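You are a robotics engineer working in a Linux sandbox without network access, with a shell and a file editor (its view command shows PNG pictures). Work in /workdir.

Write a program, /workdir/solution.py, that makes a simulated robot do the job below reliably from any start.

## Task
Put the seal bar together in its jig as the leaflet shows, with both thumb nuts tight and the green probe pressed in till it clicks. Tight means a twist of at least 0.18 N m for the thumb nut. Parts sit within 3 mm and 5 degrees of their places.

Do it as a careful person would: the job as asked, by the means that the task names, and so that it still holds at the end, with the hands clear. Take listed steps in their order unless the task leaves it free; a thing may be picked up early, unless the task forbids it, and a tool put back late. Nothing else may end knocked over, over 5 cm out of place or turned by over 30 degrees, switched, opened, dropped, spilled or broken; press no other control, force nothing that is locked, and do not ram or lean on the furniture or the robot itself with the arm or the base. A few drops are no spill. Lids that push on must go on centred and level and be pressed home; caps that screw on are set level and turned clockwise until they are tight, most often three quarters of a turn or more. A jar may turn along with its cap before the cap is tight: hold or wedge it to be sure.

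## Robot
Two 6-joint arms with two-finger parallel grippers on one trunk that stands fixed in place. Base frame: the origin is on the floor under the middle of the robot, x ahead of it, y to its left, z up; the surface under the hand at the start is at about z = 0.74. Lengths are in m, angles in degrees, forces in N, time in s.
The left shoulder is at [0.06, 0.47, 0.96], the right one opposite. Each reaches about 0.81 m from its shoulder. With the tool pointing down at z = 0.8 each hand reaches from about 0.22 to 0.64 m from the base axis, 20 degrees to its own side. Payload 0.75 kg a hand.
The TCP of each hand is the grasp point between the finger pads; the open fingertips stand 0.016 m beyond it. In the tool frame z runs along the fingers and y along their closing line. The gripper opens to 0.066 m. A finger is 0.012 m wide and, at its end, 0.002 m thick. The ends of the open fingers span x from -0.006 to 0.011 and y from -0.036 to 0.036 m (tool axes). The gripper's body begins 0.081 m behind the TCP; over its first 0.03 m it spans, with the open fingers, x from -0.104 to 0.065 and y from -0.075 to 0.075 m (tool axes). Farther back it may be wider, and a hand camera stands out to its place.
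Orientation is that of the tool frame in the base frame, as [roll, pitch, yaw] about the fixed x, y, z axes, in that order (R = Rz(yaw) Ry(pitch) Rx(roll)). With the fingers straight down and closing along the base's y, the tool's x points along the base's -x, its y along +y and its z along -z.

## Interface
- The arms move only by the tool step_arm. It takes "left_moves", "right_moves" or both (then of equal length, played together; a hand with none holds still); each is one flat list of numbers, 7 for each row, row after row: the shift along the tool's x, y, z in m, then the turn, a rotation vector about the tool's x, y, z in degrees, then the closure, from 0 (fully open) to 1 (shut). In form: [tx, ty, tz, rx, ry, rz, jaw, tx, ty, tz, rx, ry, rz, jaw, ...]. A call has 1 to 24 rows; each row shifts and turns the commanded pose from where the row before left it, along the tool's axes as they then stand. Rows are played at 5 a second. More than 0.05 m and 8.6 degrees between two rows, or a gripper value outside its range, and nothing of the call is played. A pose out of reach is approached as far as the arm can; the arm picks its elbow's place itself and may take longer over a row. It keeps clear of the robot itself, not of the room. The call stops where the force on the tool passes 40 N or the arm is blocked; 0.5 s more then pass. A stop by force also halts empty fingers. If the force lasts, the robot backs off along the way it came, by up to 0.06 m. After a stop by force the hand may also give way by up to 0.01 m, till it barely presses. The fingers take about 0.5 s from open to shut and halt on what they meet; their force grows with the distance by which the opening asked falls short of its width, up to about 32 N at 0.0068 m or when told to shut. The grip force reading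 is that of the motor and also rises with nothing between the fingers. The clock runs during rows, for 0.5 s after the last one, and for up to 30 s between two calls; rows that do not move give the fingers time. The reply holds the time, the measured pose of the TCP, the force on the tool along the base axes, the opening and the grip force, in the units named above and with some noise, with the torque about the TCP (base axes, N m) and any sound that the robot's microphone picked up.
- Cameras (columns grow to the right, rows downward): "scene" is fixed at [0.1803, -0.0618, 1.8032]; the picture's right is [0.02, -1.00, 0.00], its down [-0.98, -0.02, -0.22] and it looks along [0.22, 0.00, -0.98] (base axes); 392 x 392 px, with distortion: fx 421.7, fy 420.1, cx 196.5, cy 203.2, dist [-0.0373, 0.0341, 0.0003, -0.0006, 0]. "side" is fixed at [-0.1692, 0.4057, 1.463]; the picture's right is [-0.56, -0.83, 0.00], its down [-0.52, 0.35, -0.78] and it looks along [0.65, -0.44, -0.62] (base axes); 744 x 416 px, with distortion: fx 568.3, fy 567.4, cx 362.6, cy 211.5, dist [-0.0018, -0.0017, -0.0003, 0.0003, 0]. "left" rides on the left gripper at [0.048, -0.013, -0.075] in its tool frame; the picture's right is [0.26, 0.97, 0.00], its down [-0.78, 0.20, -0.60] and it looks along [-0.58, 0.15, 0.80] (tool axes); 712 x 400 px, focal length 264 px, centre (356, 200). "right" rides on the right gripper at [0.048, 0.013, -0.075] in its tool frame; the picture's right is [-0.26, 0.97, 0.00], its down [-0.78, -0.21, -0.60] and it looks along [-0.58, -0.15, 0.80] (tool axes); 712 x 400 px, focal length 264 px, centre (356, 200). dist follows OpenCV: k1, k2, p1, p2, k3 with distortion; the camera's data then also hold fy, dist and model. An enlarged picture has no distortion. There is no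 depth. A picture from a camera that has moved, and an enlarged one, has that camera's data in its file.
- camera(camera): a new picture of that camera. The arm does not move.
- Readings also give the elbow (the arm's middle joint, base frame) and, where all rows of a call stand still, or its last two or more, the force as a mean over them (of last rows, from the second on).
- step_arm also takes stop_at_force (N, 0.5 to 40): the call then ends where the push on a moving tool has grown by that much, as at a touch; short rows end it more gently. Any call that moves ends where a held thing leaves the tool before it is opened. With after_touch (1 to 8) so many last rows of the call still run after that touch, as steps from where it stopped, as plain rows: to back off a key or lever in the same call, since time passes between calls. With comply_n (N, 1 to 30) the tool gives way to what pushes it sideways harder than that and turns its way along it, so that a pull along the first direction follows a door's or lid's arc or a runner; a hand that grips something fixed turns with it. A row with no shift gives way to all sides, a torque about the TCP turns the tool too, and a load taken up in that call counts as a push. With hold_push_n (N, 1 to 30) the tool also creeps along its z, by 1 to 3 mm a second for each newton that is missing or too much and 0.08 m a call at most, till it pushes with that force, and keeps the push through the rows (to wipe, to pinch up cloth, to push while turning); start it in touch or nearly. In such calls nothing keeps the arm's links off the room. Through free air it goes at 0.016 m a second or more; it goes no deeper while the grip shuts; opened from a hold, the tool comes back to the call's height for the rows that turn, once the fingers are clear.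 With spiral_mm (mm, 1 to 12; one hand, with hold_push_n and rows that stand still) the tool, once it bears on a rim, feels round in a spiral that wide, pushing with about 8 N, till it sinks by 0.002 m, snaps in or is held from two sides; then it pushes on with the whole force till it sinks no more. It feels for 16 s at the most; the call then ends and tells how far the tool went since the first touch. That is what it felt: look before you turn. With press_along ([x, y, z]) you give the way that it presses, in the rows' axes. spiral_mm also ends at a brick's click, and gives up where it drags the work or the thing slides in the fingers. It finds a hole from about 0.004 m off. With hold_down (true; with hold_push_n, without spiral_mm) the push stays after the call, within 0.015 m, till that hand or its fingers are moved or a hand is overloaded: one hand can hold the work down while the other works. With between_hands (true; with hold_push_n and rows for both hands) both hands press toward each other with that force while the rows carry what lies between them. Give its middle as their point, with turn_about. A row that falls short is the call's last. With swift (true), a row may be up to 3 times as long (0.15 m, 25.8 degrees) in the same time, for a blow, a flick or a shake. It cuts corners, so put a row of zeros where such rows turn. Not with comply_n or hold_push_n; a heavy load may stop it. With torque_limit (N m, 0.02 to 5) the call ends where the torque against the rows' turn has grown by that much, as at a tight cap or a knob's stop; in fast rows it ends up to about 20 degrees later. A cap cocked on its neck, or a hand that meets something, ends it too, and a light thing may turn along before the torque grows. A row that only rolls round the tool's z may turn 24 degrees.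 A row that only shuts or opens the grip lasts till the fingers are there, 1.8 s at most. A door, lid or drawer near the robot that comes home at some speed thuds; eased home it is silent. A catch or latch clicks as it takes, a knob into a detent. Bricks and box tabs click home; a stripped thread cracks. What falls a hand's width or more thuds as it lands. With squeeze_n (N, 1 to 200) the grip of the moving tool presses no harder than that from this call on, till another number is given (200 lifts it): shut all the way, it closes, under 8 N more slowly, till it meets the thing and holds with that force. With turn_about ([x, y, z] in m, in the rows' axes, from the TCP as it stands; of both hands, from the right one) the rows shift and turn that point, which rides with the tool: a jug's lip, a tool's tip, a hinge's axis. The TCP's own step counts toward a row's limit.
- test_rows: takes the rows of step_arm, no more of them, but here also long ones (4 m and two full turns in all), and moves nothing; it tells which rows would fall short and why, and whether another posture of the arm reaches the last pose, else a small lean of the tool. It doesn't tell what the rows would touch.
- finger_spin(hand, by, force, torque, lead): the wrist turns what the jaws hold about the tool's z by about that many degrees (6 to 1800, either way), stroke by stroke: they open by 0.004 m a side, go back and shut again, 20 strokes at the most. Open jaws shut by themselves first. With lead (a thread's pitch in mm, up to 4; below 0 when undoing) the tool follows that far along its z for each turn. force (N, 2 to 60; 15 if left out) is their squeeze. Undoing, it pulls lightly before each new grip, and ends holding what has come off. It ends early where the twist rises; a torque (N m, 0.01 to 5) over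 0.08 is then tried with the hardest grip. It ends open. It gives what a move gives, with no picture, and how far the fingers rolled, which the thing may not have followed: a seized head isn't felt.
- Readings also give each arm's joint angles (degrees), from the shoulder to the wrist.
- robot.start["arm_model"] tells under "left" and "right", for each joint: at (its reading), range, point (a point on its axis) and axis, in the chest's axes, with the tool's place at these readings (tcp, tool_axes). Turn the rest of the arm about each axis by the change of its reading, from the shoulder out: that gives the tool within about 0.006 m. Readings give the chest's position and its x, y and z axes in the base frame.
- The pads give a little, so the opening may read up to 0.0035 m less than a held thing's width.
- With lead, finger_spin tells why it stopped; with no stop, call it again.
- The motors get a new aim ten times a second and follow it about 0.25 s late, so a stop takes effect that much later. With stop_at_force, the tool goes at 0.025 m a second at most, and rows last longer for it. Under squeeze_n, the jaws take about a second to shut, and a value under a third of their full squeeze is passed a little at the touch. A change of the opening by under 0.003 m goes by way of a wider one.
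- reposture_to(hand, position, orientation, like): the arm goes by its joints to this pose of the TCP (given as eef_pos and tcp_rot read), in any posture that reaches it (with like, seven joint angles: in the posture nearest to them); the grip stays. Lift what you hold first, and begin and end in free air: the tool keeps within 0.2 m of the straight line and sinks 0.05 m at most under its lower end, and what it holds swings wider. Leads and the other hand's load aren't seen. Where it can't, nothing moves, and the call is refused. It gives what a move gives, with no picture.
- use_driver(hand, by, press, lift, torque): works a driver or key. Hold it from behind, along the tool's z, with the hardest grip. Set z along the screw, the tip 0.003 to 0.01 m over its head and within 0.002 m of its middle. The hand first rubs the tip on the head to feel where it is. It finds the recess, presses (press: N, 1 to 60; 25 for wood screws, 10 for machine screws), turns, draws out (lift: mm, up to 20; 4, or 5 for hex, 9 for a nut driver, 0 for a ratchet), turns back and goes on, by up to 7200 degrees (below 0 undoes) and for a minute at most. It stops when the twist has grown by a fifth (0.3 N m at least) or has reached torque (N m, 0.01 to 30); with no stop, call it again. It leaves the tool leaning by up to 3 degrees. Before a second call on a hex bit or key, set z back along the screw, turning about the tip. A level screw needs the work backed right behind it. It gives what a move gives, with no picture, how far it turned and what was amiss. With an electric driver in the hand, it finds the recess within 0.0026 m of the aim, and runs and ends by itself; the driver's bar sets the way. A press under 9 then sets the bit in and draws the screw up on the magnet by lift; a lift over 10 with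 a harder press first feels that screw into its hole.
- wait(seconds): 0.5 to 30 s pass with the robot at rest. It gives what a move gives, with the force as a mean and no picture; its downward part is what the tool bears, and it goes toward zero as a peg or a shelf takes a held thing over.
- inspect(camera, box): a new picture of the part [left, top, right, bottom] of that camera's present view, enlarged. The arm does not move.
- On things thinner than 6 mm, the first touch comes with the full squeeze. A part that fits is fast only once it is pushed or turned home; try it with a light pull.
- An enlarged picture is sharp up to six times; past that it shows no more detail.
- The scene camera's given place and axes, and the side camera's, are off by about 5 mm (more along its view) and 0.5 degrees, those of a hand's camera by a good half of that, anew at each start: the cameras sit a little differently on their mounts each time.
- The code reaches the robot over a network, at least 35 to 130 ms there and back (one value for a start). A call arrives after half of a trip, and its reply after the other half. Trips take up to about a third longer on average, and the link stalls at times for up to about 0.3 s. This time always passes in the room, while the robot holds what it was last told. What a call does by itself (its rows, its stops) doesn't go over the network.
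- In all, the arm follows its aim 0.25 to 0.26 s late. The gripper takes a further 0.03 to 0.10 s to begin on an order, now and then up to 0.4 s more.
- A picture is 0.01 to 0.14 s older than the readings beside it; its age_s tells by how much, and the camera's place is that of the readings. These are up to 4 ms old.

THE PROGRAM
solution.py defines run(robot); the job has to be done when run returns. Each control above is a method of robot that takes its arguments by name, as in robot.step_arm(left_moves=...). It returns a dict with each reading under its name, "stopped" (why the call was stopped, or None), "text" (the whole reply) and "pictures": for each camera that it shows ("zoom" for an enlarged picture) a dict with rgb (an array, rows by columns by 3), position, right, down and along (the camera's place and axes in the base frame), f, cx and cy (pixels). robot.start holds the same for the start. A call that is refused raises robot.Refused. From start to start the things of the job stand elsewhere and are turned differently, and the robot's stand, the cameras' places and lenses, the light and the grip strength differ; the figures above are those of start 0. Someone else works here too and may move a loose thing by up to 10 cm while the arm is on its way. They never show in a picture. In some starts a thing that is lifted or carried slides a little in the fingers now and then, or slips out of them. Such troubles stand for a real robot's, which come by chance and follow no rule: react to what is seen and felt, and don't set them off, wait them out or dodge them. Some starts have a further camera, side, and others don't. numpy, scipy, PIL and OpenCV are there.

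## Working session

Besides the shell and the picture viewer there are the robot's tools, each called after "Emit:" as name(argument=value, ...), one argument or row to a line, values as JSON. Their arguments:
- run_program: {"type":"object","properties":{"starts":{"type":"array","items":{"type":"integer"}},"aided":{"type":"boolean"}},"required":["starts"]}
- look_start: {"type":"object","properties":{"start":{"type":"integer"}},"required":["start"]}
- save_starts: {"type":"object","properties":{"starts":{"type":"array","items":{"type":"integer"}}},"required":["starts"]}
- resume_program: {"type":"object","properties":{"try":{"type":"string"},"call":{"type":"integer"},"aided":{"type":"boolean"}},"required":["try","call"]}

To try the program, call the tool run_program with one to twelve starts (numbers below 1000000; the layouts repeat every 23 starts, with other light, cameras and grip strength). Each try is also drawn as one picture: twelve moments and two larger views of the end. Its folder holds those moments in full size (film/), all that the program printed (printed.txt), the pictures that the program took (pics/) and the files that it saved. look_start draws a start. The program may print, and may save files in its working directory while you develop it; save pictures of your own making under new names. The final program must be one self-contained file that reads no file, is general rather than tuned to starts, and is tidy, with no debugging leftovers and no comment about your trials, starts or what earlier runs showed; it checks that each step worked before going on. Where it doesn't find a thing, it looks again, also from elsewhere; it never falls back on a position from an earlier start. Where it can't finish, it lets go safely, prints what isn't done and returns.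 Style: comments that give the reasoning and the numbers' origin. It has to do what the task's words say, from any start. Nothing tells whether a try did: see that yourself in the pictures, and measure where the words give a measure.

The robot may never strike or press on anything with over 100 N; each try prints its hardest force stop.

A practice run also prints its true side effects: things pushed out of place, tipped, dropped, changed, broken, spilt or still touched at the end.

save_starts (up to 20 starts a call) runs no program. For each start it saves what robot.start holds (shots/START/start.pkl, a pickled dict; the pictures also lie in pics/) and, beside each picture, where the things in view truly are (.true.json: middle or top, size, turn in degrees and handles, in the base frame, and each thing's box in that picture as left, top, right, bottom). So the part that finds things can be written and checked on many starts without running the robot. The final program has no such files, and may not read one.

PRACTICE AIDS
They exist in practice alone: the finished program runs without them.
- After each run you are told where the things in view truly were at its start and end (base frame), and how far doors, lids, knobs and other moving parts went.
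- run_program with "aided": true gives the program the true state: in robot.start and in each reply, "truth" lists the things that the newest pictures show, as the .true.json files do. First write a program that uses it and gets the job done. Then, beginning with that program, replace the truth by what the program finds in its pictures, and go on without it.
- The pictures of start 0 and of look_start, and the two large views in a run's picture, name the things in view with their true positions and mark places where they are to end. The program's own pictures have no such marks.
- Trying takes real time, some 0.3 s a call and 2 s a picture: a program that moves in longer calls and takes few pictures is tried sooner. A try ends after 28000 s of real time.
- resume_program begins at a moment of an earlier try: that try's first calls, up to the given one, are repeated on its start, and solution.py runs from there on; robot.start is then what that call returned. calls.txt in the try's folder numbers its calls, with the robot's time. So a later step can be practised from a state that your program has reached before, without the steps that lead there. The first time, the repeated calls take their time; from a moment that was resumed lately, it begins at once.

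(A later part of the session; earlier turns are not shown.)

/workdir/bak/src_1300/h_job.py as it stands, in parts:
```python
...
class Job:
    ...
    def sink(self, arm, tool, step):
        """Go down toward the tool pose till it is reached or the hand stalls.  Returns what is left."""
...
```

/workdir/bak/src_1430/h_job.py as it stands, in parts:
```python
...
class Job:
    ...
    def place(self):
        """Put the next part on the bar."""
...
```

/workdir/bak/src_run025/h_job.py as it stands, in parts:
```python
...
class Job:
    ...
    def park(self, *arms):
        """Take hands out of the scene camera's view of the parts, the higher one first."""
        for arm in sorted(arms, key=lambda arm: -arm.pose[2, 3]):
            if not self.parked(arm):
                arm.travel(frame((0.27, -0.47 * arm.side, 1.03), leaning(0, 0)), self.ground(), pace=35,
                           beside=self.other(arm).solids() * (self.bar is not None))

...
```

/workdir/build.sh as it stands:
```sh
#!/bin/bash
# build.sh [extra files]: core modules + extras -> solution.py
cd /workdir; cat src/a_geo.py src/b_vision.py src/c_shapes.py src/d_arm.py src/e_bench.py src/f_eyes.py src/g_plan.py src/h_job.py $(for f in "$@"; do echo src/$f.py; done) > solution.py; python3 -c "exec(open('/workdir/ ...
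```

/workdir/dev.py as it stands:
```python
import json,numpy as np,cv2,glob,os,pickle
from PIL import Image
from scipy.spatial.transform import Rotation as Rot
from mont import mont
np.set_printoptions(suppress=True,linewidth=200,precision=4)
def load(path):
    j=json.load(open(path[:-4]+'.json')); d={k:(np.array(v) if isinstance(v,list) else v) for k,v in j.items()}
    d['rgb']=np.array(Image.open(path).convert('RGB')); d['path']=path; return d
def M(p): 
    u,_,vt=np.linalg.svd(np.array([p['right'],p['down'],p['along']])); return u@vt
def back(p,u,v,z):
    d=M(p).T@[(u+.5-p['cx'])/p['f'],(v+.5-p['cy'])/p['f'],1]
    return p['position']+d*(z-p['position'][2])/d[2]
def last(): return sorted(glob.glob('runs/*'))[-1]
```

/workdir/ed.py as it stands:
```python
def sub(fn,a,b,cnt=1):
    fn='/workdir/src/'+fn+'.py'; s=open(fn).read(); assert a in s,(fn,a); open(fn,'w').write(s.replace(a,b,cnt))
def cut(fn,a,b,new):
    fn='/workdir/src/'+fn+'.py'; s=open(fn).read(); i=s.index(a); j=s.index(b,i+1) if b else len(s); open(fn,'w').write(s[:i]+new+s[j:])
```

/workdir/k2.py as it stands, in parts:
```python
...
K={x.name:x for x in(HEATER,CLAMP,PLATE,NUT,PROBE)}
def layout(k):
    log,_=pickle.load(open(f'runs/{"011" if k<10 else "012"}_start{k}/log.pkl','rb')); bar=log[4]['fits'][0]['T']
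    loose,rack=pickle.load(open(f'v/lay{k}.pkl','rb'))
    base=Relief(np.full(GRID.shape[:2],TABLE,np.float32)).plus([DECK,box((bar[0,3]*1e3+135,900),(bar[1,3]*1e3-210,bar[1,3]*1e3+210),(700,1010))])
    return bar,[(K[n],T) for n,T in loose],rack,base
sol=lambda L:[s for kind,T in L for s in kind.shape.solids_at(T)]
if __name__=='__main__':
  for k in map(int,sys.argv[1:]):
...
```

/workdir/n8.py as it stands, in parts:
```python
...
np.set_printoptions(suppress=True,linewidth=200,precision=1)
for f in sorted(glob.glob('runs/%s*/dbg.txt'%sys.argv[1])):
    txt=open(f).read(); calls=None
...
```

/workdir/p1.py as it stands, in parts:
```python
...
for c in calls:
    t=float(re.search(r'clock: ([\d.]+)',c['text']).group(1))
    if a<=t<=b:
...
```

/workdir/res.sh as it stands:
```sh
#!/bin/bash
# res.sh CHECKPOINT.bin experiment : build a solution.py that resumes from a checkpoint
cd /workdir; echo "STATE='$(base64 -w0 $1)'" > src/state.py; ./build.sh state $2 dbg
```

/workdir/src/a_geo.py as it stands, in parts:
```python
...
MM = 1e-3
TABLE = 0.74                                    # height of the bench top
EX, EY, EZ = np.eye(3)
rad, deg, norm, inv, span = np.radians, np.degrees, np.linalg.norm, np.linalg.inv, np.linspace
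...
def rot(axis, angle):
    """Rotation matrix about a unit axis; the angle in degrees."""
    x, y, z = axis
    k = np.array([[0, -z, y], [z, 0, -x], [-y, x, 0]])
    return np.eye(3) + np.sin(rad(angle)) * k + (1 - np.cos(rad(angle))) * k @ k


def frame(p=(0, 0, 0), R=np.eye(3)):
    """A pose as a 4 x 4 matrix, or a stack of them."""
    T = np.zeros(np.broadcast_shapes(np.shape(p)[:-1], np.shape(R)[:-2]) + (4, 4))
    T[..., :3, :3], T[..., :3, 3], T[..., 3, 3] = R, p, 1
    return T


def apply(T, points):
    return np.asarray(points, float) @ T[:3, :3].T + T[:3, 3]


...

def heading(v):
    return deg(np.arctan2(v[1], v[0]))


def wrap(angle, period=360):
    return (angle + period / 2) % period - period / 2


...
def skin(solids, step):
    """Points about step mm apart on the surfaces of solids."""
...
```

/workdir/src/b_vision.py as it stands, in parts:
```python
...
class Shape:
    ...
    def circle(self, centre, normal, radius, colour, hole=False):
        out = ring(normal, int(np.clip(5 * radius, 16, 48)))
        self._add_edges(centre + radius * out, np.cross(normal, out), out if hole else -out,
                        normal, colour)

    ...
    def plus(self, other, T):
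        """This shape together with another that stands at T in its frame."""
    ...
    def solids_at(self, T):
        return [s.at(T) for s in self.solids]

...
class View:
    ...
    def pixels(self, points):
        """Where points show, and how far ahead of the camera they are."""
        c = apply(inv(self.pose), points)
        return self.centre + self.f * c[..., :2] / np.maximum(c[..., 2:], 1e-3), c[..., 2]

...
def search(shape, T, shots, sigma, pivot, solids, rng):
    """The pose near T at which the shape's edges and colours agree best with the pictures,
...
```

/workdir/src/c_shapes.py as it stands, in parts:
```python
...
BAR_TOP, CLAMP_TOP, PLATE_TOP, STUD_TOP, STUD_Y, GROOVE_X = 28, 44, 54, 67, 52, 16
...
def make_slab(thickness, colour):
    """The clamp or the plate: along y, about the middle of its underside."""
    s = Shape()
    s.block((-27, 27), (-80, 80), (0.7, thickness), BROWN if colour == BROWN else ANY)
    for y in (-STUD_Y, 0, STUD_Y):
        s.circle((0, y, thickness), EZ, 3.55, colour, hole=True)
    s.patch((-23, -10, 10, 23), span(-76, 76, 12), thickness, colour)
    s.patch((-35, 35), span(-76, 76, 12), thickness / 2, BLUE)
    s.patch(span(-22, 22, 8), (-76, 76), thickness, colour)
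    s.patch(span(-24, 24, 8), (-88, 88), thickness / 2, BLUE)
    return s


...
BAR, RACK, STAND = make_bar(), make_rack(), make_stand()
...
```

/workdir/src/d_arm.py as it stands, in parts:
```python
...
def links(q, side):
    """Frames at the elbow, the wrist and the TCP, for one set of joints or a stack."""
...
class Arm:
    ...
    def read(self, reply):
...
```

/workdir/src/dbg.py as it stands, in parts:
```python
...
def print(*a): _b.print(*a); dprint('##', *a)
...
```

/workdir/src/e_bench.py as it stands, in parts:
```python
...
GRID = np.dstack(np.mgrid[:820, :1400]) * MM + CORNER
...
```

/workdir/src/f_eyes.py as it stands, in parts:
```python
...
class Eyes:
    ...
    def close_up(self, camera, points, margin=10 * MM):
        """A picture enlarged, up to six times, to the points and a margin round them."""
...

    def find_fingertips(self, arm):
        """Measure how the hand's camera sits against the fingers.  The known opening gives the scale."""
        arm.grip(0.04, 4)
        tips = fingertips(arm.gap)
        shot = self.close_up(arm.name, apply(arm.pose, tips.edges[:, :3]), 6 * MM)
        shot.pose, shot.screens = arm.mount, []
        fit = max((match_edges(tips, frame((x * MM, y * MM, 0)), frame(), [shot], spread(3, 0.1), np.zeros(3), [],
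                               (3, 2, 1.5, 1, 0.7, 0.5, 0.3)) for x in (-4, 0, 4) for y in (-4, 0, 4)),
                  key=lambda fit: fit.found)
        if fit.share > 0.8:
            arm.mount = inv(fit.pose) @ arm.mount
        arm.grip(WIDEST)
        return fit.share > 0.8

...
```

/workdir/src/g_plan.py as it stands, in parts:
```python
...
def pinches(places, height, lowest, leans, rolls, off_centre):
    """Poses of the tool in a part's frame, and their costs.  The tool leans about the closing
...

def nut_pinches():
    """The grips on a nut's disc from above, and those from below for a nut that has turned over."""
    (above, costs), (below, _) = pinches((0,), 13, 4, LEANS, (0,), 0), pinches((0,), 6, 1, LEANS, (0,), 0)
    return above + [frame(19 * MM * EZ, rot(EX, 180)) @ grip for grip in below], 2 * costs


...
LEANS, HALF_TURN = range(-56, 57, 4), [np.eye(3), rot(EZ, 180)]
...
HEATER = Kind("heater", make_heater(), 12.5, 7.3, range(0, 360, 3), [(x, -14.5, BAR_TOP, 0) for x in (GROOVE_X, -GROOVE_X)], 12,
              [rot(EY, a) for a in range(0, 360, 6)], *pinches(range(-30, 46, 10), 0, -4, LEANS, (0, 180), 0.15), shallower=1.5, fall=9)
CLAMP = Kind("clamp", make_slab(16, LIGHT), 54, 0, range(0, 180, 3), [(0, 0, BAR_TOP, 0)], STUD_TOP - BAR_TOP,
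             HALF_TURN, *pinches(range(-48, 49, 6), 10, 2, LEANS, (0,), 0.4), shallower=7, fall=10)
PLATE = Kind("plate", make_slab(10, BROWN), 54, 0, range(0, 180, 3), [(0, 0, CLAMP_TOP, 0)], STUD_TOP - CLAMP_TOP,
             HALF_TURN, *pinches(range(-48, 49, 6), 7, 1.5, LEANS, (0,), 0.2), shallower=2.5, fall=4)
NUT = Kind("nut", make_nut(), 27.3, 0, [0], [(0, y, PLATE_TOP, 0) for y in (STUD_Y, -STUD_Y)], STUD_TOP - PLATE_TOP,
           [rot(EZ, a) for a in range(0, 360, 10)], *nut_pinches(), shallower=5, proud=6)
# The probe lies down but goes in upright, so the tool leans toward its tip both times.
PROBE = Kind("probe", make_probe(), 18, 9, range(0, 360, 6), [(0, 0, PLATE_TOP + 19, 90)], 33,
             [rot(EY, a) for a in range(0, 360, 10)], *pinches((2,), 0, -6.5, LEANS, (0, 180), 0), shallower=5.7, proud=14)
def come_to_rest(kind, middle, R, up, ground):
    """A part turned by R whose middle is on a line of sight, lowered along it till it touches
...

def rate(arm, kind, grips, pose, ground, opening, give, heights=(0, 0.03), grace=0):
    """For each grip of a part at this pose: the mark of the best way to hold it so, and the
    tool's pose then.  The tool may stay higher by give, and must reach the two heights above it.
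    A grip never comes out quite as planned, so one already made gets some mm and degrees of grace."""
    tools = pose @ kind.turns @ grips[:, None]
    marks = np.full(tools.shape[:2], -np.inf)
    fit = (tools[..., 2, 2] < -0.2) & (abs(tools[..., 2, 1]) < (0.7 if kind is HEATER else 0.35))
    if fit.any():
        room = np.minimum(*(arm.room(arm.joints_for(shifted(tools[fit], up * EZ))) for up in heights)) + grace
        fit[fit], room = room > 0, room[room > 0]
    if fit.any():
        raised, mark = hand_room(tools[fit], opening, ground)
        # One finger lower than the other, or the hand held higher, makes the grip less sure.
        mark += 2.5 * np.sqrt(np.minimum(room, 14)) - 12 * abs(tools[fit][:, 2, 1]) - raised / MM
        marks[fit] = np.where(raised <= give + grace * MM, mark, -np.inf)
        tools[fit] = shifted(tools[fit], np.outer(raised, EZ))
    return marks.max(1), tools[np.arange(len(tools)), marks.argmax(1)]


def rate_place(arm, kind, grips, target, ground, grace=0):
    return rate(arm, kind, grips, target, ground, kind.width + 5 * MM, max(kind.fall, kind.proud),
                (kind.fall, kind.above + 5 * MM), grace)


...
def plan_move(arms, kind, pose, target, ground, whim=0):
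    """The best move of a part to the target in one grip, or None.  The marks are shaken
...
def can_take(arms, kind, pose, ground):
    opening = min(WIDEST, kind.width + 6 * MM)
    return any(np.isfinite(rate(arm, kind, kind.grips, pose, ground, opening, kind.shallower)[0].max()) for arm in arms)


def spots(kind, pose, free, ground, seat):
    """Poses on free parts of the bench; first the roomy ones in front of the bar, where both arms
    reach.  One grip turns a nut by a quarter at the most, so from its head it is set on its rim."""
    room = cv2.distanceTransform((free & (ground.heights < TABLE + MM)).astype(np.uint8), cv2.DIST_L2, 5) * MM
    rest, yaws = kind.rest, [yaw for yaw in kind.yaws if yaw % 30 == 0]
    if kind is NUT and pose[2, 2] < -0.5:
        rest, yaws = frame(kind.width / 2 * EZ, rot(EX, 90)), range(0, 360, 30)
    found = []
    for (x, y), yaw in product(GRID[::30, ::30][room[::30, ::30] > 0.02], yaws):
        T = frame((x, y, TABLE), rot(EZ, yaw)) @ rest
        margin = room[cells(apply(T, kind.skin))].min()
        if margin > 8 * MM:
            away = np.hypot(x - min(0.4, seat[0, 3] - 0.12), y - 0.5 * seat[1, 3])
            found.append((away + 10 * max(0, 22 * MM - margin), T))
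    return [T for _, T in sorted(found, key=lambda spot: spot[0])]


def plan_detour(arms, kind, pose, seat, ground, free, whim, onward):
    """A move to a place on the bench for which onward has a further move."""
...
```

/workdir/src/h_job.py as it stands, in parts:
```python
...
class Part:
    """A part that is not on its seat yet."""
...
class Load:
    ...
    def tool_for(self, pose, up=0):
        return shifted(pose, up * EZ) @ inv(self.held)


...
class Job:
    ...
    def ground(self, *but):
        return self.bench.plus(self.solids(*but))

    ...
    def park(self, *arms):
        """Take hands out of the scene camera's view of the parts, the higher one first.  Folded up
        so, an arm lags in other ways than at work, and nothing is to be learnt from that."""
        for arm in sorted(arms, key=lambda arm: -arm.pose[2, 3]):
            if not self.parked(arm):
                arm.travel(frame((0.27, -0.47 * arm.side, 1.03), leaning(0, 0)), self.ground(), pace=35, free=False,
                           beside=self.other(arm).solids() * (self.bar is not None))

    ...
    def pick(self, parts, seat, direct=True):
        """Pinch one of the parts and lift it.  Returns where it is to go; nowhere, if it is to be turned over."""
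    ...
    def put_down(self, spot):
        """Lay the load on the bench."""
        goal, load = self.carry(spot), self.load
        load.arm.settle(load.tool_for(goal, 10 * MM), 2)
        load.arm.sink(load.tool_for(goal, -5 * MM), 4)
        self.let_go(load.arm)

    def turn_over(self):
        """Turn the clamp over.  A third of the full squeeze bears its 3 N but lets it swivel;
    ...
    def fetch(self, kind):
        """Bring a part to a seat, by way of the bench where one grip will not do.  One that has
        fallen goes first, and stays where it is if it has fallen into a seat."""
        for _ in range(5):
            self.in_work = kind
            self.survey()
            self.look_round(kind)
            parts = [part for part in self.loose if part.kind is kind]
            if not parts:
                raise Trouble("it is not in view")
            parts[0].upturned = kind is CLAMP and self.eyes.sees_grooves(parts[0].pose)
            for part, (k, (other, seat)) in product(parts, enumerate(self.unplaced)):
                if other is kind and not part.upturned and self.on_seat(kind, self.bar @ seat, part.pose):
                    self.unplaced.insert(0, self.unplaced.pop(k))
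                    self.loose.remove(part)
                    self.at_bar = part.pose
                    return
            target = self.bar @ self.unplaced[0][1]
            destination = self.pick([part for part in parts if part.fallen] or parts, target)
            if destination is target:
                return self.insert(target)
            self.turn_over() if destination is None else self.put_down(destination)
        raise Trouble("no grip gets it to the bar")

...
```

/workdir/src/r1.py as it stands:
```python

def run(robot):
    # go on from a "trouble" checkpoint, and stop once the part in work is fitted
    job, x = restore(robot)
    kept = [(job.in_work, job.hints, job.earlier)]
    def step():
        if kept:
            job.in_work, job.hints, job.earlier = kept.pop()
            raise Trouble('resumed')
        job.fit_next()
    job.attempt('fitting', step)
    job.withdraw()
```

View /workdir/v/a.png

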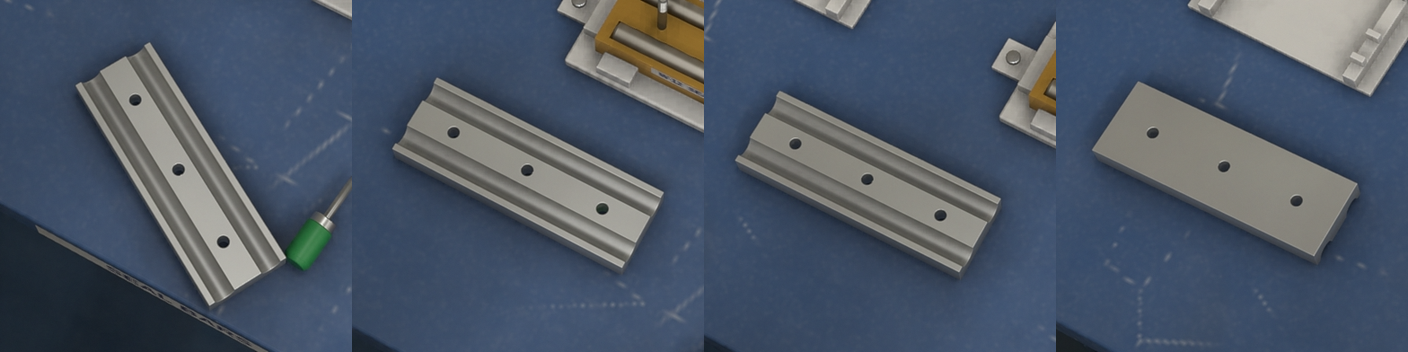

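```bash
cd /workdir && cp bak/src_run025/g_plan.py bak/src_run025/h_job.py bak/src_run025/f_eyes.py src/ && cat > e1.py <<'EOF'
from ed import *
sub('h_job','''        """Take hands out of the scene camera's view of the parts, the higher one first."""''','''        """Take hands out of the scene camera's view of the parts, the higher one first.  Folded up
        so, an arm lags in other ways than at work, and nothing is to be learnt from that."""''')
sub('h_job','''self.ground(), pace=35,
                           beside''','''self.ground(), pace=35, free=False,
                           beside''')
sub('c_shapes','''        s.circle((0, y, thickness), EZ, 3.55, colour, hole=True)
''','''        s.circle((0, y, thickness), EZ, 3.55, colour, hole=True)
        s.circle((0, y, 0), -EZ, 3.55, colour, hole=True)
''')
sub('f_eyes','''    def find_fingertips(self, arm):''','''    def right_way_up(self, pose):
        """The pose of the lying clamp, turned over if its grooves say so.  They make the lightness
        across its face waver by a fifth; over its smooth back it wavers by a fiftieth at the most."""
        over = turned_over(CLAMP_TOP - BAR_TOP)
        pose, across = pose if pose[2, 2] > 0 else pose @ over, span(-24, 24, 25)
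        face = apply(pose, np.dstack(np.broadcast_arrays(across, span(-70, 70, 29)[:, None], CLAMP_TOP - BAR_TOP)) * MM)
        shot = self.close_up("scene", face.reshape(-1, 3))
        light = cv2.remap(shot.rgb.mean(2), shot.pixels(face)[0].astype(np.float32), None, cv2.INTER_LINEAR)
        profile = np.log(np.median(light, 0) + 1)
        return pose @ over if (profile - np.polyval(np.polyfit(across, profile, 2), across)).std() > 0.07 else pose

    def find_fingertips(self, arm):''')
sub('a_geo','''def heading(v):''','''def turned_over(height):
    """What turns a thing so many mm high upside down in its place."""
    return frame(height * MM * EZ, rot(EX, 180))


def heading(v):''')
cut('g_plan','def nut_pinches():','BODY = ','''def either_way_up(height, above, below):
    """Pinches from above, and those from below for a part so many mm high that has turned over."""
    return above[0] + [turned_over(height) @ grip for grip in below[0]], above[1] + below[1]


''')
sub('g_plan','''             HALF_TURN, *pinches(range(-48, 49, 6), 10, 2, LEANS, (0,), 0.4), shallower=7, fall=10)''',
'''             HALF_TURN, *either_way_up(16, *[pinches(range(-48, 49, 6), 10, 2, LEANS, (0,), 0.4)] * 2), shallower=7, fall=10)''')
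sub('g_plan','''           [rot(EZ, a) for a in range(0, 360, 10)], *nut_pinches(), shallower=5, proud=6)''',
'''           [rot(EZ, a) for a in range(0, 360, 10)],
           *either_way_up(19, pinches((0,), 13, 4, LEANS, (0,), 0), pinches((0,), 6, 1, LEANS, (0,), 0)), shallower=5, proud=6)''')
sub('g_plan','''    reach.  One grip turns a nut by a quarter at the most, so from its head it is set on its rim."""''',
'''    reach.  One grip turns a part by a quarter at the most, so one that is upside down is stood on edge."""''')
sub('g_plan','''    if kind is NUT and pose[2, 2] < -0.5:
        rest, yaws = frame(kind.width / 2 * EZ, rot(EX, 90)), range(0, 360, 30)
''','''    if kind in (CLAMP, NUT) and pose[2, 2] < -0.5:
        rest, yaws = frame(kind.skin[:, 1].max() * EZ, rot(EX, 90)), range(0, 360, 30)
''')
sub('h_job','''        load.arm.sink(load.tool_for(goal, -5 * MM), 4)
''','''        load.arm.sink(load.tool_for(goal, -5 * MM), 4)
        self.loose.append(Part(load.kind, load.pose))
        self.hints.append(load.pose)
''')
sub('h_job','''            for part, (k, (other, seat)) in product(parts, enumerate(self.unplaced)):''','''            if kind is CLAMP and abs(parts[0].pose[2, 2]) > 0.5:
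                parts[0].pose = self.eyes.right_way_up(parts[0].pose)
            for part, (k, (other, seat)) in product(parts, enumerate(self.unplaced)):''')
EOF
python3 e1.py && ./build.sh && cat > p5.py <<'EOF'
from k2 import *
np.set_printoptions(suppress=True,linewidth=200,precision=2)
for k in map(int,sys.argv[1:]):
    bar,loose,rack,base=layout(k)
    stack=BAR
    for s in HEATER.seats: stack=stack.plus(HEATER.shape,s)
    loose=[l for l in loose if l[0] is not HEATER]
    c=[l for l in loose if l[0] is CLAMP][0]
    g=base.plus(stack.solids_at(bar)+RACK.solids_at(rack)+sol([l for l in loose if l is not c]))
    free=(abs(GRID - bar[:2, 3]) < (0.21, 0.42)).all(-1)
    t=time.time(); pose=c[1]@turned_over(16); seat=bar@CLAMP.seats[0]
    m=plan_detour(arms,CLAMP,pose,seat,g,free,0)
    if not m: print(k,'none',can_take(arms,CLAMP,pose,g),round(time.time()-t)); continue
    m2=plan_move(arms,CLAMP,m.target,seat,g)
    print(k,m.arm.name,round(m.mark),m.target[:3,3],'place',(inv(pose)@m.pick)[1,3].round(3),'tool z',m.pick[2,2].round(2),'|',m2.arm.name,round(m2.mark),(inv(m.target)@m2.pick)[1,3].round(3),m2.pick[2,2].round(2),round(time.time()-t),'s',flush=True)
EOF
python3 p5.py 0 1 2 3 4 5 6 7 8 9 10 11 12 13 14 15 16 17 18 19
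```

```text
0 left 36 [ 0.4  -0.01  0.82] place 0.005 tool z -0.85 | right 35 0.005 -0.53 5 s
1 left 37 [0.43 0.11 0.82] place -0.003 tool z -0.96 | left 12 0.043 -0.79 34 s
2 left 37 [0.37 0.08 0.82] place 0.003 tool z -0.94 | left 35 0.006 -0.64 4 s
3 right 35 [ 0.34 -0.04  0.82] place -0.004 tool z -0.91 | right 35 0.006 -0.64 5 s
4 left 36 [ 0.4  -0.01  0.82] place 0.005 tool z -0.85 | right 35 0.005 -0.53 4 s
5 left 36 [ 0.43 -0.01  0.82] place 0.005 tool z -0.88 | right 20 0.025 -0.74 7 s
6 right 21 [0.31 0.02 0.82] place 0.007 tool z -0.62 | left 34 0.006 -0.64 4 s
7 left 31 [ 0.4  -0.04  0.82] place 0.005 tool z -0.88 | right 35 0.005 -0.53 7 s
8 right 35 [0.43 0.02 0.82] place 0.005 tool z -0.88 | left 22 0.013 -0.79 6 s
9 left 36 [ 0.4  -0.01  0.82] place -0.005 tool z -0.85 | right 35 0.005 -0.53 8 s
10 left 36 [0.37 0.05 0.82] place -0.005 tool z -0.88 | left 34 0.007 -0.74 5 s
11 left 36 [0.4  0.02 0.82] place 0.005 tool z -0.85 | right 32 0.006 -0.64 6 s
12 left 32 [0.4  0.05 0.82] place 0.007 tool z -0.67 | left 35 0.006 -0.59 5 s
13 right 32 [0.4  0.02 0.82] place 0.006 tool z -0.77 | left 33 0.006 -0.59 4 s
14 left 36 [0.37 0.05 0.82] place 0.005 tool z -0.88 | left 33 0.007 -0.74 7 s
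15 left 37 [0.43 0.14 0.82] place 0.002 tool z -0.98 | left 32 0.007 -0.74 4 s
16 left 34 [0.37 0.05 0.82] place -0.006 tool z -0.77 | left 36 0.005 -0.53 5 s
17 left 36 [ 0.4  -0.04  0.82] place -0.005 tool z -0.88 | right 34 0.005 -0.53 6 s
18 right 32 [0.4  0.02 0.82] place -0.006 tool z -0.77 | left 35 0.005 -0.53 4 s
19 left 36 [0.43 0.08 0.82] place -0.003 tool z -0.94 | left 25 0.008 -0.83 18 s
```

```bash
cd /workdir && ./res.sh runs/025_start30/cp_trouble_367.bin r1
```

```text
(no output)
```

Emit:
resume_program(
  try="025_start30",
  call=367,
  aided=true,
)

```text
start 30: the program ran to its end; ended at 764 s after 162 calls; force stops 0; side effects: none; picture: runs/028_start30/film.png
truly, at the start (base frame, m): cartridge heater middle [0.519, 0.24, 0.76], turned -90.0 degrees; cartridge heater middle [0.573, 0.24, 0.76], turned -90.0 degrees; heater clamp middle [0.378, 0.092, 0.748], turned 145.0 degrees; insulating plate middle [0.383, -0.255, 0.754], turned 22.0 degrees; thumb nut middle [0.559, -0.249, 0.749], turned -136.0 degrees; thumb nut middle [0.502, -0.321, 0.749], turned 119.0 degrees; temperature probe middle [0.611, -0.044, 0.749], turned 135.0 degrees; seal bar middle [0.525, -0.05, 0.778], turned -90.0 degrees
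truly, at the end (base frame, m): cartridge heater middle [0.508, -0.051, 0.768], turned -90.0 degrees; cartridge heater middle [0.54, -0.052, 0.768], turned -90.0 degrees; heater clamp middle [0.524, -0.037, 0.776], turned -90.0 degrees; insulating plate middle [0.383, -0.255, 0.754], turned 22.0 degrees; thumb nut middle [0.559, -0.249, 0.749], turned -136.0 degrees; thumb nut middle [0.502, -0.321, 0.749], turned 119.0 degrees; temperature probe middle [0.377, -0.012, 0.749], turned 86.0 degrees
While fitting: resumed
```

```bash
cd /workdir; grep -v "fit \|TIPS\|REPLY" runs/028_start30/dbg.txt | cut -c1-170 | head -24
```

```text
## While fitting: resumed
CHECKPOINT trouble 367 clock 534.5
EXAMINED clamp 0.94 576 [413.7682   1.2707 752.3446] [ 0.01 -1.    0.  ] [0.15 0.   0.99]
SURVEY [('plate', [-141.0, -221.0, 7.0]), ('nut', [-23.0, -285.0, 0.0]), ('nut', [34.0, -213.0, 0.0]), ('probe', [-162.0, 25.0, 9.0]), ('clamp!', [-108.0, 34.0, 4.0])]
MOVE clamp left 32 [ 0.43 -0.04  0.82] [ -42.   52.   73.  -43.   45. -109.] [ 0.      0.0111 -0.0023  1.    ]
   at pick [-0.   0.   1.3  0.   0.2  0.2] 0.3
   gap 0.0538 held [ 7.5655 -0.2018  8.9477]
   place mark [18.6465] raised 0.0
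      sink [ 0.2  0.3 10.7 -0.1 -0.2  0.3] -0.3
      sink [ 0.8 -0.8  9.4 -0.3 -0.1  0. ] 2.3
      sink [ 1.5 -1.3  9.1 -0.7 -0.3  0.2] 4.4
      sink [ 1.2 -1.6  9.  -0.5 -0.5 -0. ] 2.8
      sink [ 1.2 -1.1  9.1 -0.5 -0.4 -0.1] 5.1
EXAMINED clamp 0.77 438 [432.5358 -48.8038 820.2159] [ 0. -0.  1.] [ 0. -1. -0.]
SURVEY [('plate', [-141.0, -221.0, 7.0]), ('nut', [-23.0, -285.0, 0.0]), ('nut', [34.0, -213.0, 0.0]), ('probe', [-167.0, 25.0, 9.0]), ('clamp!', [-88.0, -7.0, 80.0])]
MOVE clamp right 34 direct [32. 42. 94. 85. 49. 49.] [-0.      0.0051  0.0182  1.    ]
   at pick [ 1.   0.8  0.6 -0.  -0.2  0.2] 0.9
   gap 0.0538 held [ 4.3256 -0.9995 17.8009]
   place mark [18.4824] raised 0.0
   over [-1.5 -2.5 42.4 -0.5 -0.8 -0. ]
   over [-0.  -0.8 44.8  0.5 -0.1 -0.1]
CHECKPOINT clamp_over 483 clock 701.5
      sink [ 1.4  0.4 43.3  0.1 -0.2 -0.1] -2.9
      sink [-0.4  0.1 39.8  0.3  0.  -0.1] 0.2
```

View /workdir/runs/028_start30/film.png

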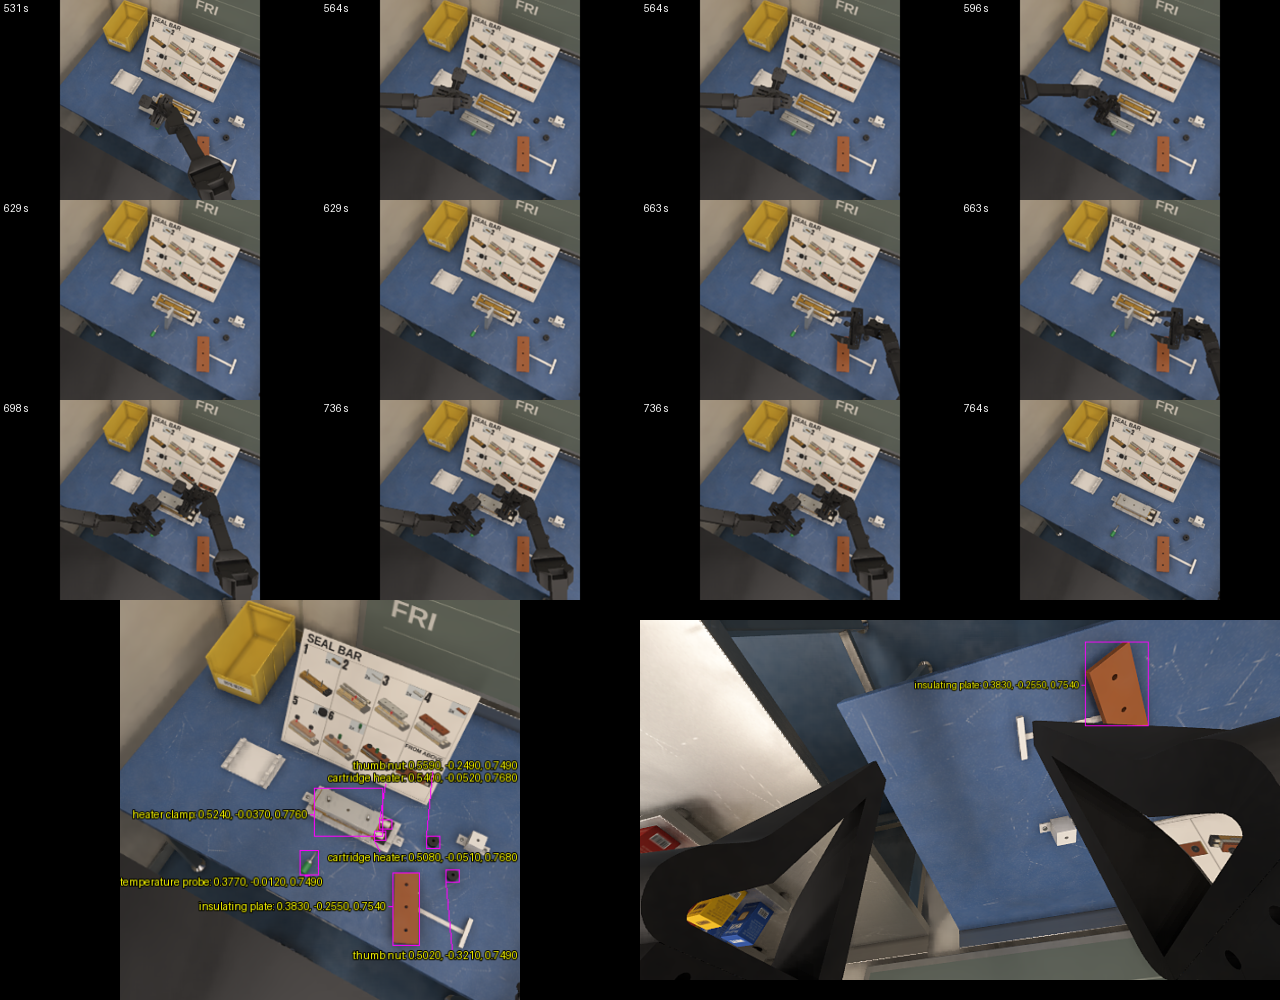

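```bash
cd /workdir && mkdir -p bak/src_028 && cp src/*.py bak/src_028/ && cat > p6.py <<'EOF'
from k2 import *
rng=np.random.default_rng(0)
order=[HEATER,CLAMP,PLATE,NUT,PROBE]
def scene(k,kind):
    bar,loose,rack,base=layout(k); stack=BAR
    for kk in order[:order.index(kind)]:
        for s in kk.seats: stack=stack.plus(kk.shape,s)
    return bar,base.plus(stack.solids_at(bar)+RACK.solids_at(rack))
if __name__=='__main__':
  kind=K[sys.argv[1]]
  for k in map(int,sys.argv[2:]):
    bar,g=scene(k,kind); print(kind.name,k,bar[:2,3].round(3))
    for dx in range(120,-121,-20):
        row=''
        for dy in range(160,-161,-32):
            n=0;N=4;hi=0
            for _ in range(N):
                mid=bar[:3,3]+np.array([dx+rng.uniform(-10,10),dy+rng.uniform(-16,16),20])*MM
                R=rot(EZ,rng.uniform(0,360))
                if kind is NUT: R=R@rot(EX,rng.choice([0,180,45,90]))
                T=come_to_rest(kind,mid,R,EZ,g); hi+=apply(T,kind.skin)[:,2].min()>TABLE+.012
                n+=not can_take(arms,kind,T,g)
            row+=' '+('.' if n==0 else str(n))+('^' if hi>1 else ' ')
        print('%4d'%dx,row,flush=True)
EOF
python3 - <<'EOF'
import pickle
for k in range(20):
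    log,_=pickle.load(open(f'/workdir/runs/{"011" if k<10 else "012"}_start{k}/log.pkl','rb')); print(k,log[4]['fits'][0]['T'][:2,3].round(3),end='; ')
EOF
echo; (time python3 p6.py nut 0 1) 2>&1 | tail -34 & python3 p6.py probe 0 1 > v/o.txt; wait; cat v/o.txt
```

```text
0 [ 0.526 -0.044]; 1 [0.583 0.011]; 2 [0.478 0.119]; 3 [ 0.474 -0.054]; 4 [ 0.522 -0.044]; 5 [ 0.584 -0.035]; 6 [0.427 0.066]; 7 [ 0.509 -0.028]; 8 [0.572 0.019]; 9 [ 0.513 -0.034]; 10 [0.533 0.073]; 11 [0.52  0.012]; 12 [0.54  0.069]; 13 [0.525 0.016]; 14 [0.516 0.01 ]; 15 [0.578 0.124]; 16 [0.481 0.071]; 17 [ 0.528 -0.034]; 18 [0.538 0.067]; 19 [0.582 0.06 ]; 
nut 0 [ 0.526 -0.044]
 120  1^ 3  1  4  4  4  4^ 2^ 3^ 2^ 2 
 100  3  3  2  3  4  4  4  1  1  .  . 
  80  .  1  1  3  4  4  2  3  .  2  1 
  60  .  .  1  3  4  4  4  2  2  .  . 
  40  .  .  2  2^ 4  2^ 2^ 4^ 2^ .  . 
  20  .  .  1^ .^ .^ .^ .^ .^ .^ .^ . 
   0  .  .  .^ .^ .^ .^ .^ .^ .^ .^ . 
 -20  .  .  .^ .^ .^ .^ .^ .^ .^ .^ . 
 -40  .  .  .  .^ .^ .^ .  2^ .  .^ . 
 -60  .  .  .  .  .  1  .  .  .  .  . 
 -80  .  .  .  .  .  .  .  .  .  .  . 
-100  .  .  .  .  .  .  .  .  .  .  . 
-120  .  .  .  .  .  .  .  .  .  .  . 
nut 1 [0.583 0.011]
 120  3^ 2^ 3^ 4  4  4^ 4  4  4  4^ 1 
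 100  1  1  2  4  4  4  4  4  4  1  1 
  80  1  1  1  4  4  4  4  4  3  1  1 
  60  .  1  1  4  4  4  4  4  1  2  1 
  40  .  .  2  3^ 2^ 3^ 3^ 3^ 2^ 3  . 
  20  .  .  2^ 1^ 2^ .^ 1^ .^ .^ 2^ . 
   0  .  .  1^ .^ 1^ .^ 1^ .^ .^ .^ . 
 -20  .  .  1^ .^ .^ .^ .^ 1^ .^ .^ . 
 -40  .  .  .  2^ .^ .^ 1  .^ .  .  . 
 -60  .  .  .  .  .  .  .  1  .  .  . 
 -80  .  .  .  .  .  .  .  .  .  .  . 
-100  .  .  .  .  .  .  .  .  .  .  . 
-120  .  .  .  .  .  .  .  .  .  .  . 

real	0m58.331s
user	0m54.937s
sys	0m0.237s
probe 0 [ 0.526 -0.044]
 120  3^ 4^ 2^ 2^ 4^ 4  4^ 4^ 2^ 4  2^
 100  1  1  3  4  4  4  3  4  2  2  . 
  80  .  2  3  3  4  4  3  1  .  .  . 
  60  .  .  .  4  4  4  2^ 1  2  .  . 
  40  .  .  3  1^ 2^ 1^ 1^ .^ .  1  . 
  20  .  .  1^ 1^ .^ .^ .^ .^ .^ .  . 
   0  .  .  1^ .^ .^ .^ 1^ .^ 1^ .  . 
 -20  .  .  2  .^ .^ .^ .^ .^ .^ .  . 
 -40  .  .  1  .^ 1^ .^ 1^ 1^ .  .  . 
 -60  .  .  .  1  .  .  .  2  .  .  . 
 -80  .  .  .  .  .  .  .  .  .  .  . 
-100  .  .  .  .  .  .  .  .  .  .  . 
-120  .  .  .  .  .  .  .  .  .  .  . 
probe 1 [0.583 0.011]
 120  3^ 2^ 2^ 4^ 4^ 3^ 3^ 3  3^ 3^ 2^
 100  2  2  2  4  4  4  4  4  3  3  . 
  80  1  2  2  2  4  4  4  3  3  3  . 
  60  .  .  1  4  4  4  4  4  4  .  . 
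  40  .  .  3^ 4  4^ 4^ 4^ 4^ 3  2  . 
  20  .  .  .^ 1^ .^ 2^ 2^ 1^ 1^ 1  . 
   0  .  .  .^ .^ .^ .^ .^ .^ .^ .  . 
 -20  .  .  1^ .^ .^ .^ .^ .^ .^ .  . 
 -40  .  .  1  .^ 1^ .^ .^ .^ .  1  . 
 -60  .  .  .  .  .  .  .  .  .  .  . 
 -80  .  .  .  .  .  .  .  .  .  .  . 
-100  .  .  .  .  .  .  .  .  .  .  . 
-120  .  .  .  .  .  .  .  .  .  .  . 
```

```bash
cd /workdir && cat > p7.py <<'EOF'
from lib import *
import re,sys
np.set_printoptions(suppress=True,linewidth=200,precision=0)
for f in sorted(glob.glob('runs/%s*/dbg.txt'%sys.argv[1])):
    txt=open(f).read(); calls=None
    for m in re.finditer(r'While ([a-z ]+): (.*(?:held thing left|slipped out).*)\nCHECKPOINT trouble (\d+) clock ([\d.]+)',txt):
        if calls is None: log,calls=pickle.load(open(f.replace('dbg.txt','log.pkl'),'rb'))
        try: bar=[x for l in log for x in l['fits'] if x['name']=='BAR'][0]['T']
        except: continue
        k=[i for i,c in enumerate(calls) if abs(float(re.search(r'clock: ([\d.]+)',c['text']).group(1))-float(m.group(4)))<.06]
        if not k: continue
        c=calls[k[0]]; s=1 if c['name']=='right' else -1
        nxt=re.search(r'SURVEY (.*)',txt[m.end():]); kind=re.findall(r'MOVE (\w+)',txt[:m.start()])[-1]
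        after=re.findall(r"\('%s!', (\[.*?\])"%kind,nxt.group(1)) if nxt else ''
        print(f.split('/')[1],kind,m.group(2)[:18],'of',c['n'],'from',(links(c['q0'],s)[2]-bar)[:3,3]*1e3,'at',(c['pose']-bar)[:3,3]*1e3,'->',after)
EOF
python3 p7.py '02[2-5]'
```

```text
023_start0 heater stopped in row 7 ( of 7 from [-114.  -55.   19.] at [-117.  -60.   44.] -> []
023_start19 heater stopped in row 8 ( of 33 from [-127.  217.   42.] at [11.  0. 75.] -> []
023_start19 heater stopped in row 10  of 23 from [-131.  120.   44.] at [-73.  66.  73.] -> []
023_start8 heater it slipped out of 7 from [-74.  68.  20.] at [-83.  68.  44.] -> []
023_start8 heater stopped in row 17  of 28 from [-133.  129.   46.] at [-55.  51.  73.] -> 
024_start1 clamp stopped in row 7 ( of 7 from [-156.   40.   18.] at [-153.   38.   42.] -> []
024_start19 plate stopped in row 3 ( of 3 from [-159.  -21.   45.] at [-150.  -17.   40.] -> ['[-150.0, -12.0, -1.0]']
024_start7 plate stopped in row 11  of 34 from [-111. -226.   51.] at [ -89. -131.   55.] -> ['[-110.0, -167.0, 1.0]']
024_start7 probe stopped in row 3 ( of 7 from [ 84. -40.  23.] at [ 69. -35.  35.] -> []
025_start30 clamp stopped in row 16  of 19 from [-147.  128.   28.] at [-19.  18. 123.] -> ['[-62.0, 65.0, 12.0]']
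025_start30 clamp stopped in row 12  of 13 from [-64.  57.  50.] at [ -3.  -4. 123.] -> ['[-108.0, 34.0, 4.0]']
025_start40 plate stopped in row 9 ( of 39 from [-126. -227.   47.] at [-105. -200.   76.] -> []
```

```bash
cd /workdir && python3 p6.py clamp 0 1 > v/o1.txt & cd /workdir; python3 p6.py plate 0 1 > v/o2.txt; wait;  python3 p6.py heater 0 1 > v/o3.txt; paste v/o1.txt v/o2.txt v/o3.txt | expand -t 44
```

```text
clamp 0 [ 0.526 -0.044]                     plate 0 [ 0.526 -0.044]                     heater 0 [ 0.526 -0.044]
 120  4^ 4^ 4^ 4^ 4^ 4^ 4^ 4^ 4^ 4^ 4^       120  4^ 4^ 4^ 4^ 4^ 4^ 4^ 4^ 4^ 4^ 4^       120  1^ .^ 1^ 1^ .^ .^ 2^ 1^ .^ 1^ .^
 100  4^ 4^ 4^ 4^ 4^ 4^ 4^ 4^ 4^ 4^ 4^       100  4^ 4^ 4^ 4^ 4^ 4^ 4^ 4^ 4^ 4^ 4^       100  .^ .^ .^ .^ 1^ .^ 1^ .^ 1^ .^ .^
  80  1  4^ 4^ 4  4^ 4^ 4^ 4^ 3  4^ 4^        80  2  4^ 4  4  4  4^ 4^ 4^ 3  4  4^        80  .  .^ .^ .  .  .^ .^ .^ .  .^ .^
  60  3  4  2  3  4  2  2  4  4  1  1         60  3  4  .  1  3  2  .  3  4  1  2         60  .  .  .  .^ .  .^ .^ .  .  .  . 
  40  1  1  4  2  .  3  1  .  1  2  1         40  1  1  4  2  .  2  3  1  1  3  1         40  .^ .  .  .  .  .  .^ .  .  .  . 
  20  1  2  2  3^ .  1^ 1^ .^ 1  3  3         20  1  2  2  3^ 1^ 1^ .^ .^ 3  3  3         20  .  .  .^ .^ .^ .^ .^ .^ .^ .  . 
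   0  1  2  1  .^ .^ .^ .^ .^ .^ 3  1          0  1  2  2  .^ .^ .^ .^ .^ 1^ 3  2          0  .  .  .  .^ .^ .^ .^ .^ .^ .  . 
 -20  1  1  3  .^ 1^ .  .^ 1  1^ 2  1        -20  1  1  3  .^ .^ .^ .^ 1^ 1^ 2  1        -20  .  .  .  .^ .^ .  .^ .  .^ .  . 
 -40  .  .  4  2  2  1  1  1  4  2  1        -40  .  .  4  2  3  2  2  2  4  2  2        -40  .  .  .  .  .  .  .  .  .  .  . 
 -60  .  1  2  2  3  1  1  3  3  1  1        -60  .  1  3  2  3  2  2  3  3  1  1        -60  .  .  .  .  .  .  .  .  .  .  . 
 -80  .  .  1  .  1  1  .  .  2  1  .        -80  .  .  1  .  1  1  .  1  1  1  .        -80  .  .  .  .  .  .  .  .  .  .  . 
-100  .  .  .  1  .  .  .  .  .  .  .       -100  .  .  1  1  1  .  .  .  .  .  .       -100  .  .  .  .  .  .  .  .  .  .  . 
-120  .  .  .  .  .  .  .  .  .  .  .       -120  .  .  .  .  .  .  .  .  .  .  .       -120  .  .  .  .  .  .  .  .  .  .  . 
clamp 1 [0.583 0.011]                       plate 1 [0.583 0.011]                       heater 1 [0.583 0.011]
 120  4^ 4^ 4^ 4^ 4^ 4^ 4^ 4^ 4^ 4^ 4^       120  4^ 4^ 4^ 4^ 4^ 4^ 4^ 4^ 4^ 4^ 4^       120  .^ .^ .^ 2^ 2^ 2^ 2^ 2^ .^ .^ .^
 100  4^ 4^ 4^ 4  4^ 4^ 4^ 4^ 4^ 4^ 4^       100  4^ 4^ 4^ 4  4^ 4^ 4^ 4^ 4^ 4^ 4^       100  1^ .^ .^ 2  .^ 1^ 2^ 2^ .^ .^ .^
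  80  3  3^ 4^ 4^ 4^ 4^ 4  4^ 4^ 4  3         80  2  3^ 4^ 4^ 4^ 4^ 4  4^ 4^ 4  3         80  .  .^ .^ .^ 1^ 2^ 3  .^ 2^ 1^ . 
  60  2  3  2  4  3  3  2  4  4  3  1         60  2  3  2  4  2  3  2  4  4  3  1         60  .  .  .  .  1  1  1  .  .  .  . 
  40  2^ 2  4  3  3  3  2  4  4  4  .         40  2^ 1  4  3  3  2  3  4  3  4  .         40  .  .  .  .  2  .  1  1  .  .  . 
  20  .^ 3  1  2^ 1  1  .^ .  2  3  2         20  3^ 1  2  2^ 1^ 1^ .^ 1^ 3  4  1         20  .  .  .  .^ .^ .  .^ .^ .^ .  . 
   0  .  1  2  .^ .^ .^ 1^ .^ .^ 2  3          0  .^ .  2  .^ .^ .^ .^ .^ .^ 2  3          0  .  .  .  .  .^ .^ .^ .^ .^ .  . 
 -20  1  1  .  .^ 1^ .  .  2^ 3  2  .        -20  .  1  1  .^ .^ .^ .^ 1^ 3  2  .        -20  .  .  .  .^ .^ .^ .^ .^ .^ .  . 
 -40  .  1  4  1  1  2  1  2  3  1  .        -40  .  2  4  1  2  2  3  2  3  .  .        -40  .  .  .  .  .  .  .  .  .  .  . 
 -60  2  .  2  1  1  .  .  1  1  2  1        -60  2  .  2  1  1  .  1  1  2  1  1        -60  .  .  .  .  .  .  .  .  .  .  . 
 -80  .  .  .  .  2  .  .  1  1  .  .        -80  .  .  .  .  1  .  .  1  1  .  .        -80  .  .  .  .  .  .  .  .  .  .  . 
-100  .  .  .  1  .  .  .  .  1  .  .       -100  .  .  .  2  .  .  .  1  1  .  .       -100  .  .  .  .  .  .  .  .  .  .  . 
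-120  .  .  .  .  .  .  .  .  .  .  .       -120  .  .  .  .  .  .  .  .  .  .  .       -120  .  .  .  .  .  .  .  .  .  .  . 
```

```bash
cd /workdir && cat > p8.py <<'EOF'
from p6 import *
import lib
src=open('src/g_plan.py').read(); i=src.index('def rate('); j=src.index('def rate_place')
def variant(lim):
    exec(src[i:j].replace('(0.7 if kind is HEATER else 0.35)',str(lim)),lib.__dict__)
kind=K[sys.argv[1]]; poses=[]
for k in (0,1,2,10):
    bar,g=scene(k,kind)
    for _ in range(40):
        mid=bar[:3,3]+np.array([rng.uniform(-70,40),rng.uniform(-130,130),20])*MM
        yaw=rng.normal(0,30)
        T=come_to_rest(kind,mid,rot(EZ,yaw),EZ,g); poses.append((T,g,bar))
res=[]
for lim in (.35,.8):
    variant(lim); res.append([can_take(arms,kind,T,g) for T,g,_ in poses]); print(lim,np.mean(res[-1]))
for ok,(T,g,bar) in zip(res[1],poses):
    if not ok: print(((apply(T,kind.middle)-bar[:3,3])*1e3).round(),'yaw',round(wrap(heading(T[:3,1])-90,180)),'roll',round(deg(np.arcsin(T[2,0]))),'pitch',round(deg(np.arcsin(T[2,1]))),bar[0,3].round(2))
EOF
python3 p8.py clamp > v/o1.txt & cd /workdir; python3 p8.py plate > v/o2.txt; wait; paste v/o1.txt v/o2.txt | expand -t 60 | head -50
```

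```text
0.35 0.59375                                                0.35 0.5875
0.8 0.9                                                     0.8 0.88125
[33. 82. 29.] yaw 1 roll -40 pitch -4 0.53                  [33. 82. 39.] yaw 1 roll -47 pitch -8 0.53
[38. 48. 28.] yaw 7 roll -40 pitch 4 0.53                   [38. 48. 37.] yaw 7 roll -47 pitch 8 0.53
[ 35. -91.  37.] yaw 31 roll -15 pitch 16 0.53              [ 35. -91.  39.] yaw 31 roll -8 pitch 20 0.53
[  32. -119.   35.] yaw 19 roll -8 pitch 16 0.53            [36. 16. 40.] yaw 2 roll -48 pitch 0 0.58
[  32. -113.   37.] yaw 43 roll -8 pitch 20 0.53            [-43. 101.  18.] yaw -23 roll 32 pitch 0 0.58
[36. 16. 29.] yaw 2 roll -48 pitch 0 0.58                   [  25. -115.   35.] yaw -3 roll -8 pitch 20 0.58
[  25. -115.   36.] yaw -3 roll -15 pitch 16 0.58           [38. 19. 38.] yaw -2 roll -48 pitch -4 0.58
[25. 99. 31.] yaw 3 roll -16 pitch -12 0.58                 [  36. -111.   29.] yaw -14 roll -48 pitch -4 0.58
[38. 19. 28.] yaw -2 roll -48 pitch 0 0.58                  [ 31. -97.  34.] yaw -17 roll -48 pitch 0 0.58
[ 15. 124.  28.] yaw -38 roll 8 pitch -12 0.58              [-16. 127.  23.] yaw -35 roll 48 pitch 0 0.58
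[  36. -111.   26.] yaw -14 roll -48 pitch 0 0.58           [ 19. 129.  21.] yaw -61 roll 40 pitch 0 0.48
[ 31. -97.  36.] yaw -17 roll -47 pitch -8 0.58             [-51. -28.  21.] yaw -1 roll 40 pitch 0 0.48
[  29. -108.   33.] yaw -9 roll -48 pitch 4 0.48            [  29. -108.   35.] yaw -9 roll -47 pitch 8 0.48
[  33. -105.   31.] yaw 3 roll -48 pitch 4 0.53             [ 39. 110.  35.] yaw -7 roll -15 pitch -16 0.48
[35. 56. 36.] yaw -40 roll -8 pitch -16 0.53                [-44.  84.  23.] yaw -26 roll 48 pitch 0 0.48
[ 20. -26.  43.] yaw -9 roll -24 pitch -4 0.53              [  33. -105.   38.] yaw 3 roll -8 pitch 20 0.53
                                                            [35. 56. 44.] yaw -40 roll -22 pitch -20 0.53
                                                            [-58.  32.  23.] yaw -13 roll 48 pitch 0 0.53
                                                            [ -49. -112.   18.] yaw 10 roll 32 pitch 0 0.53
```

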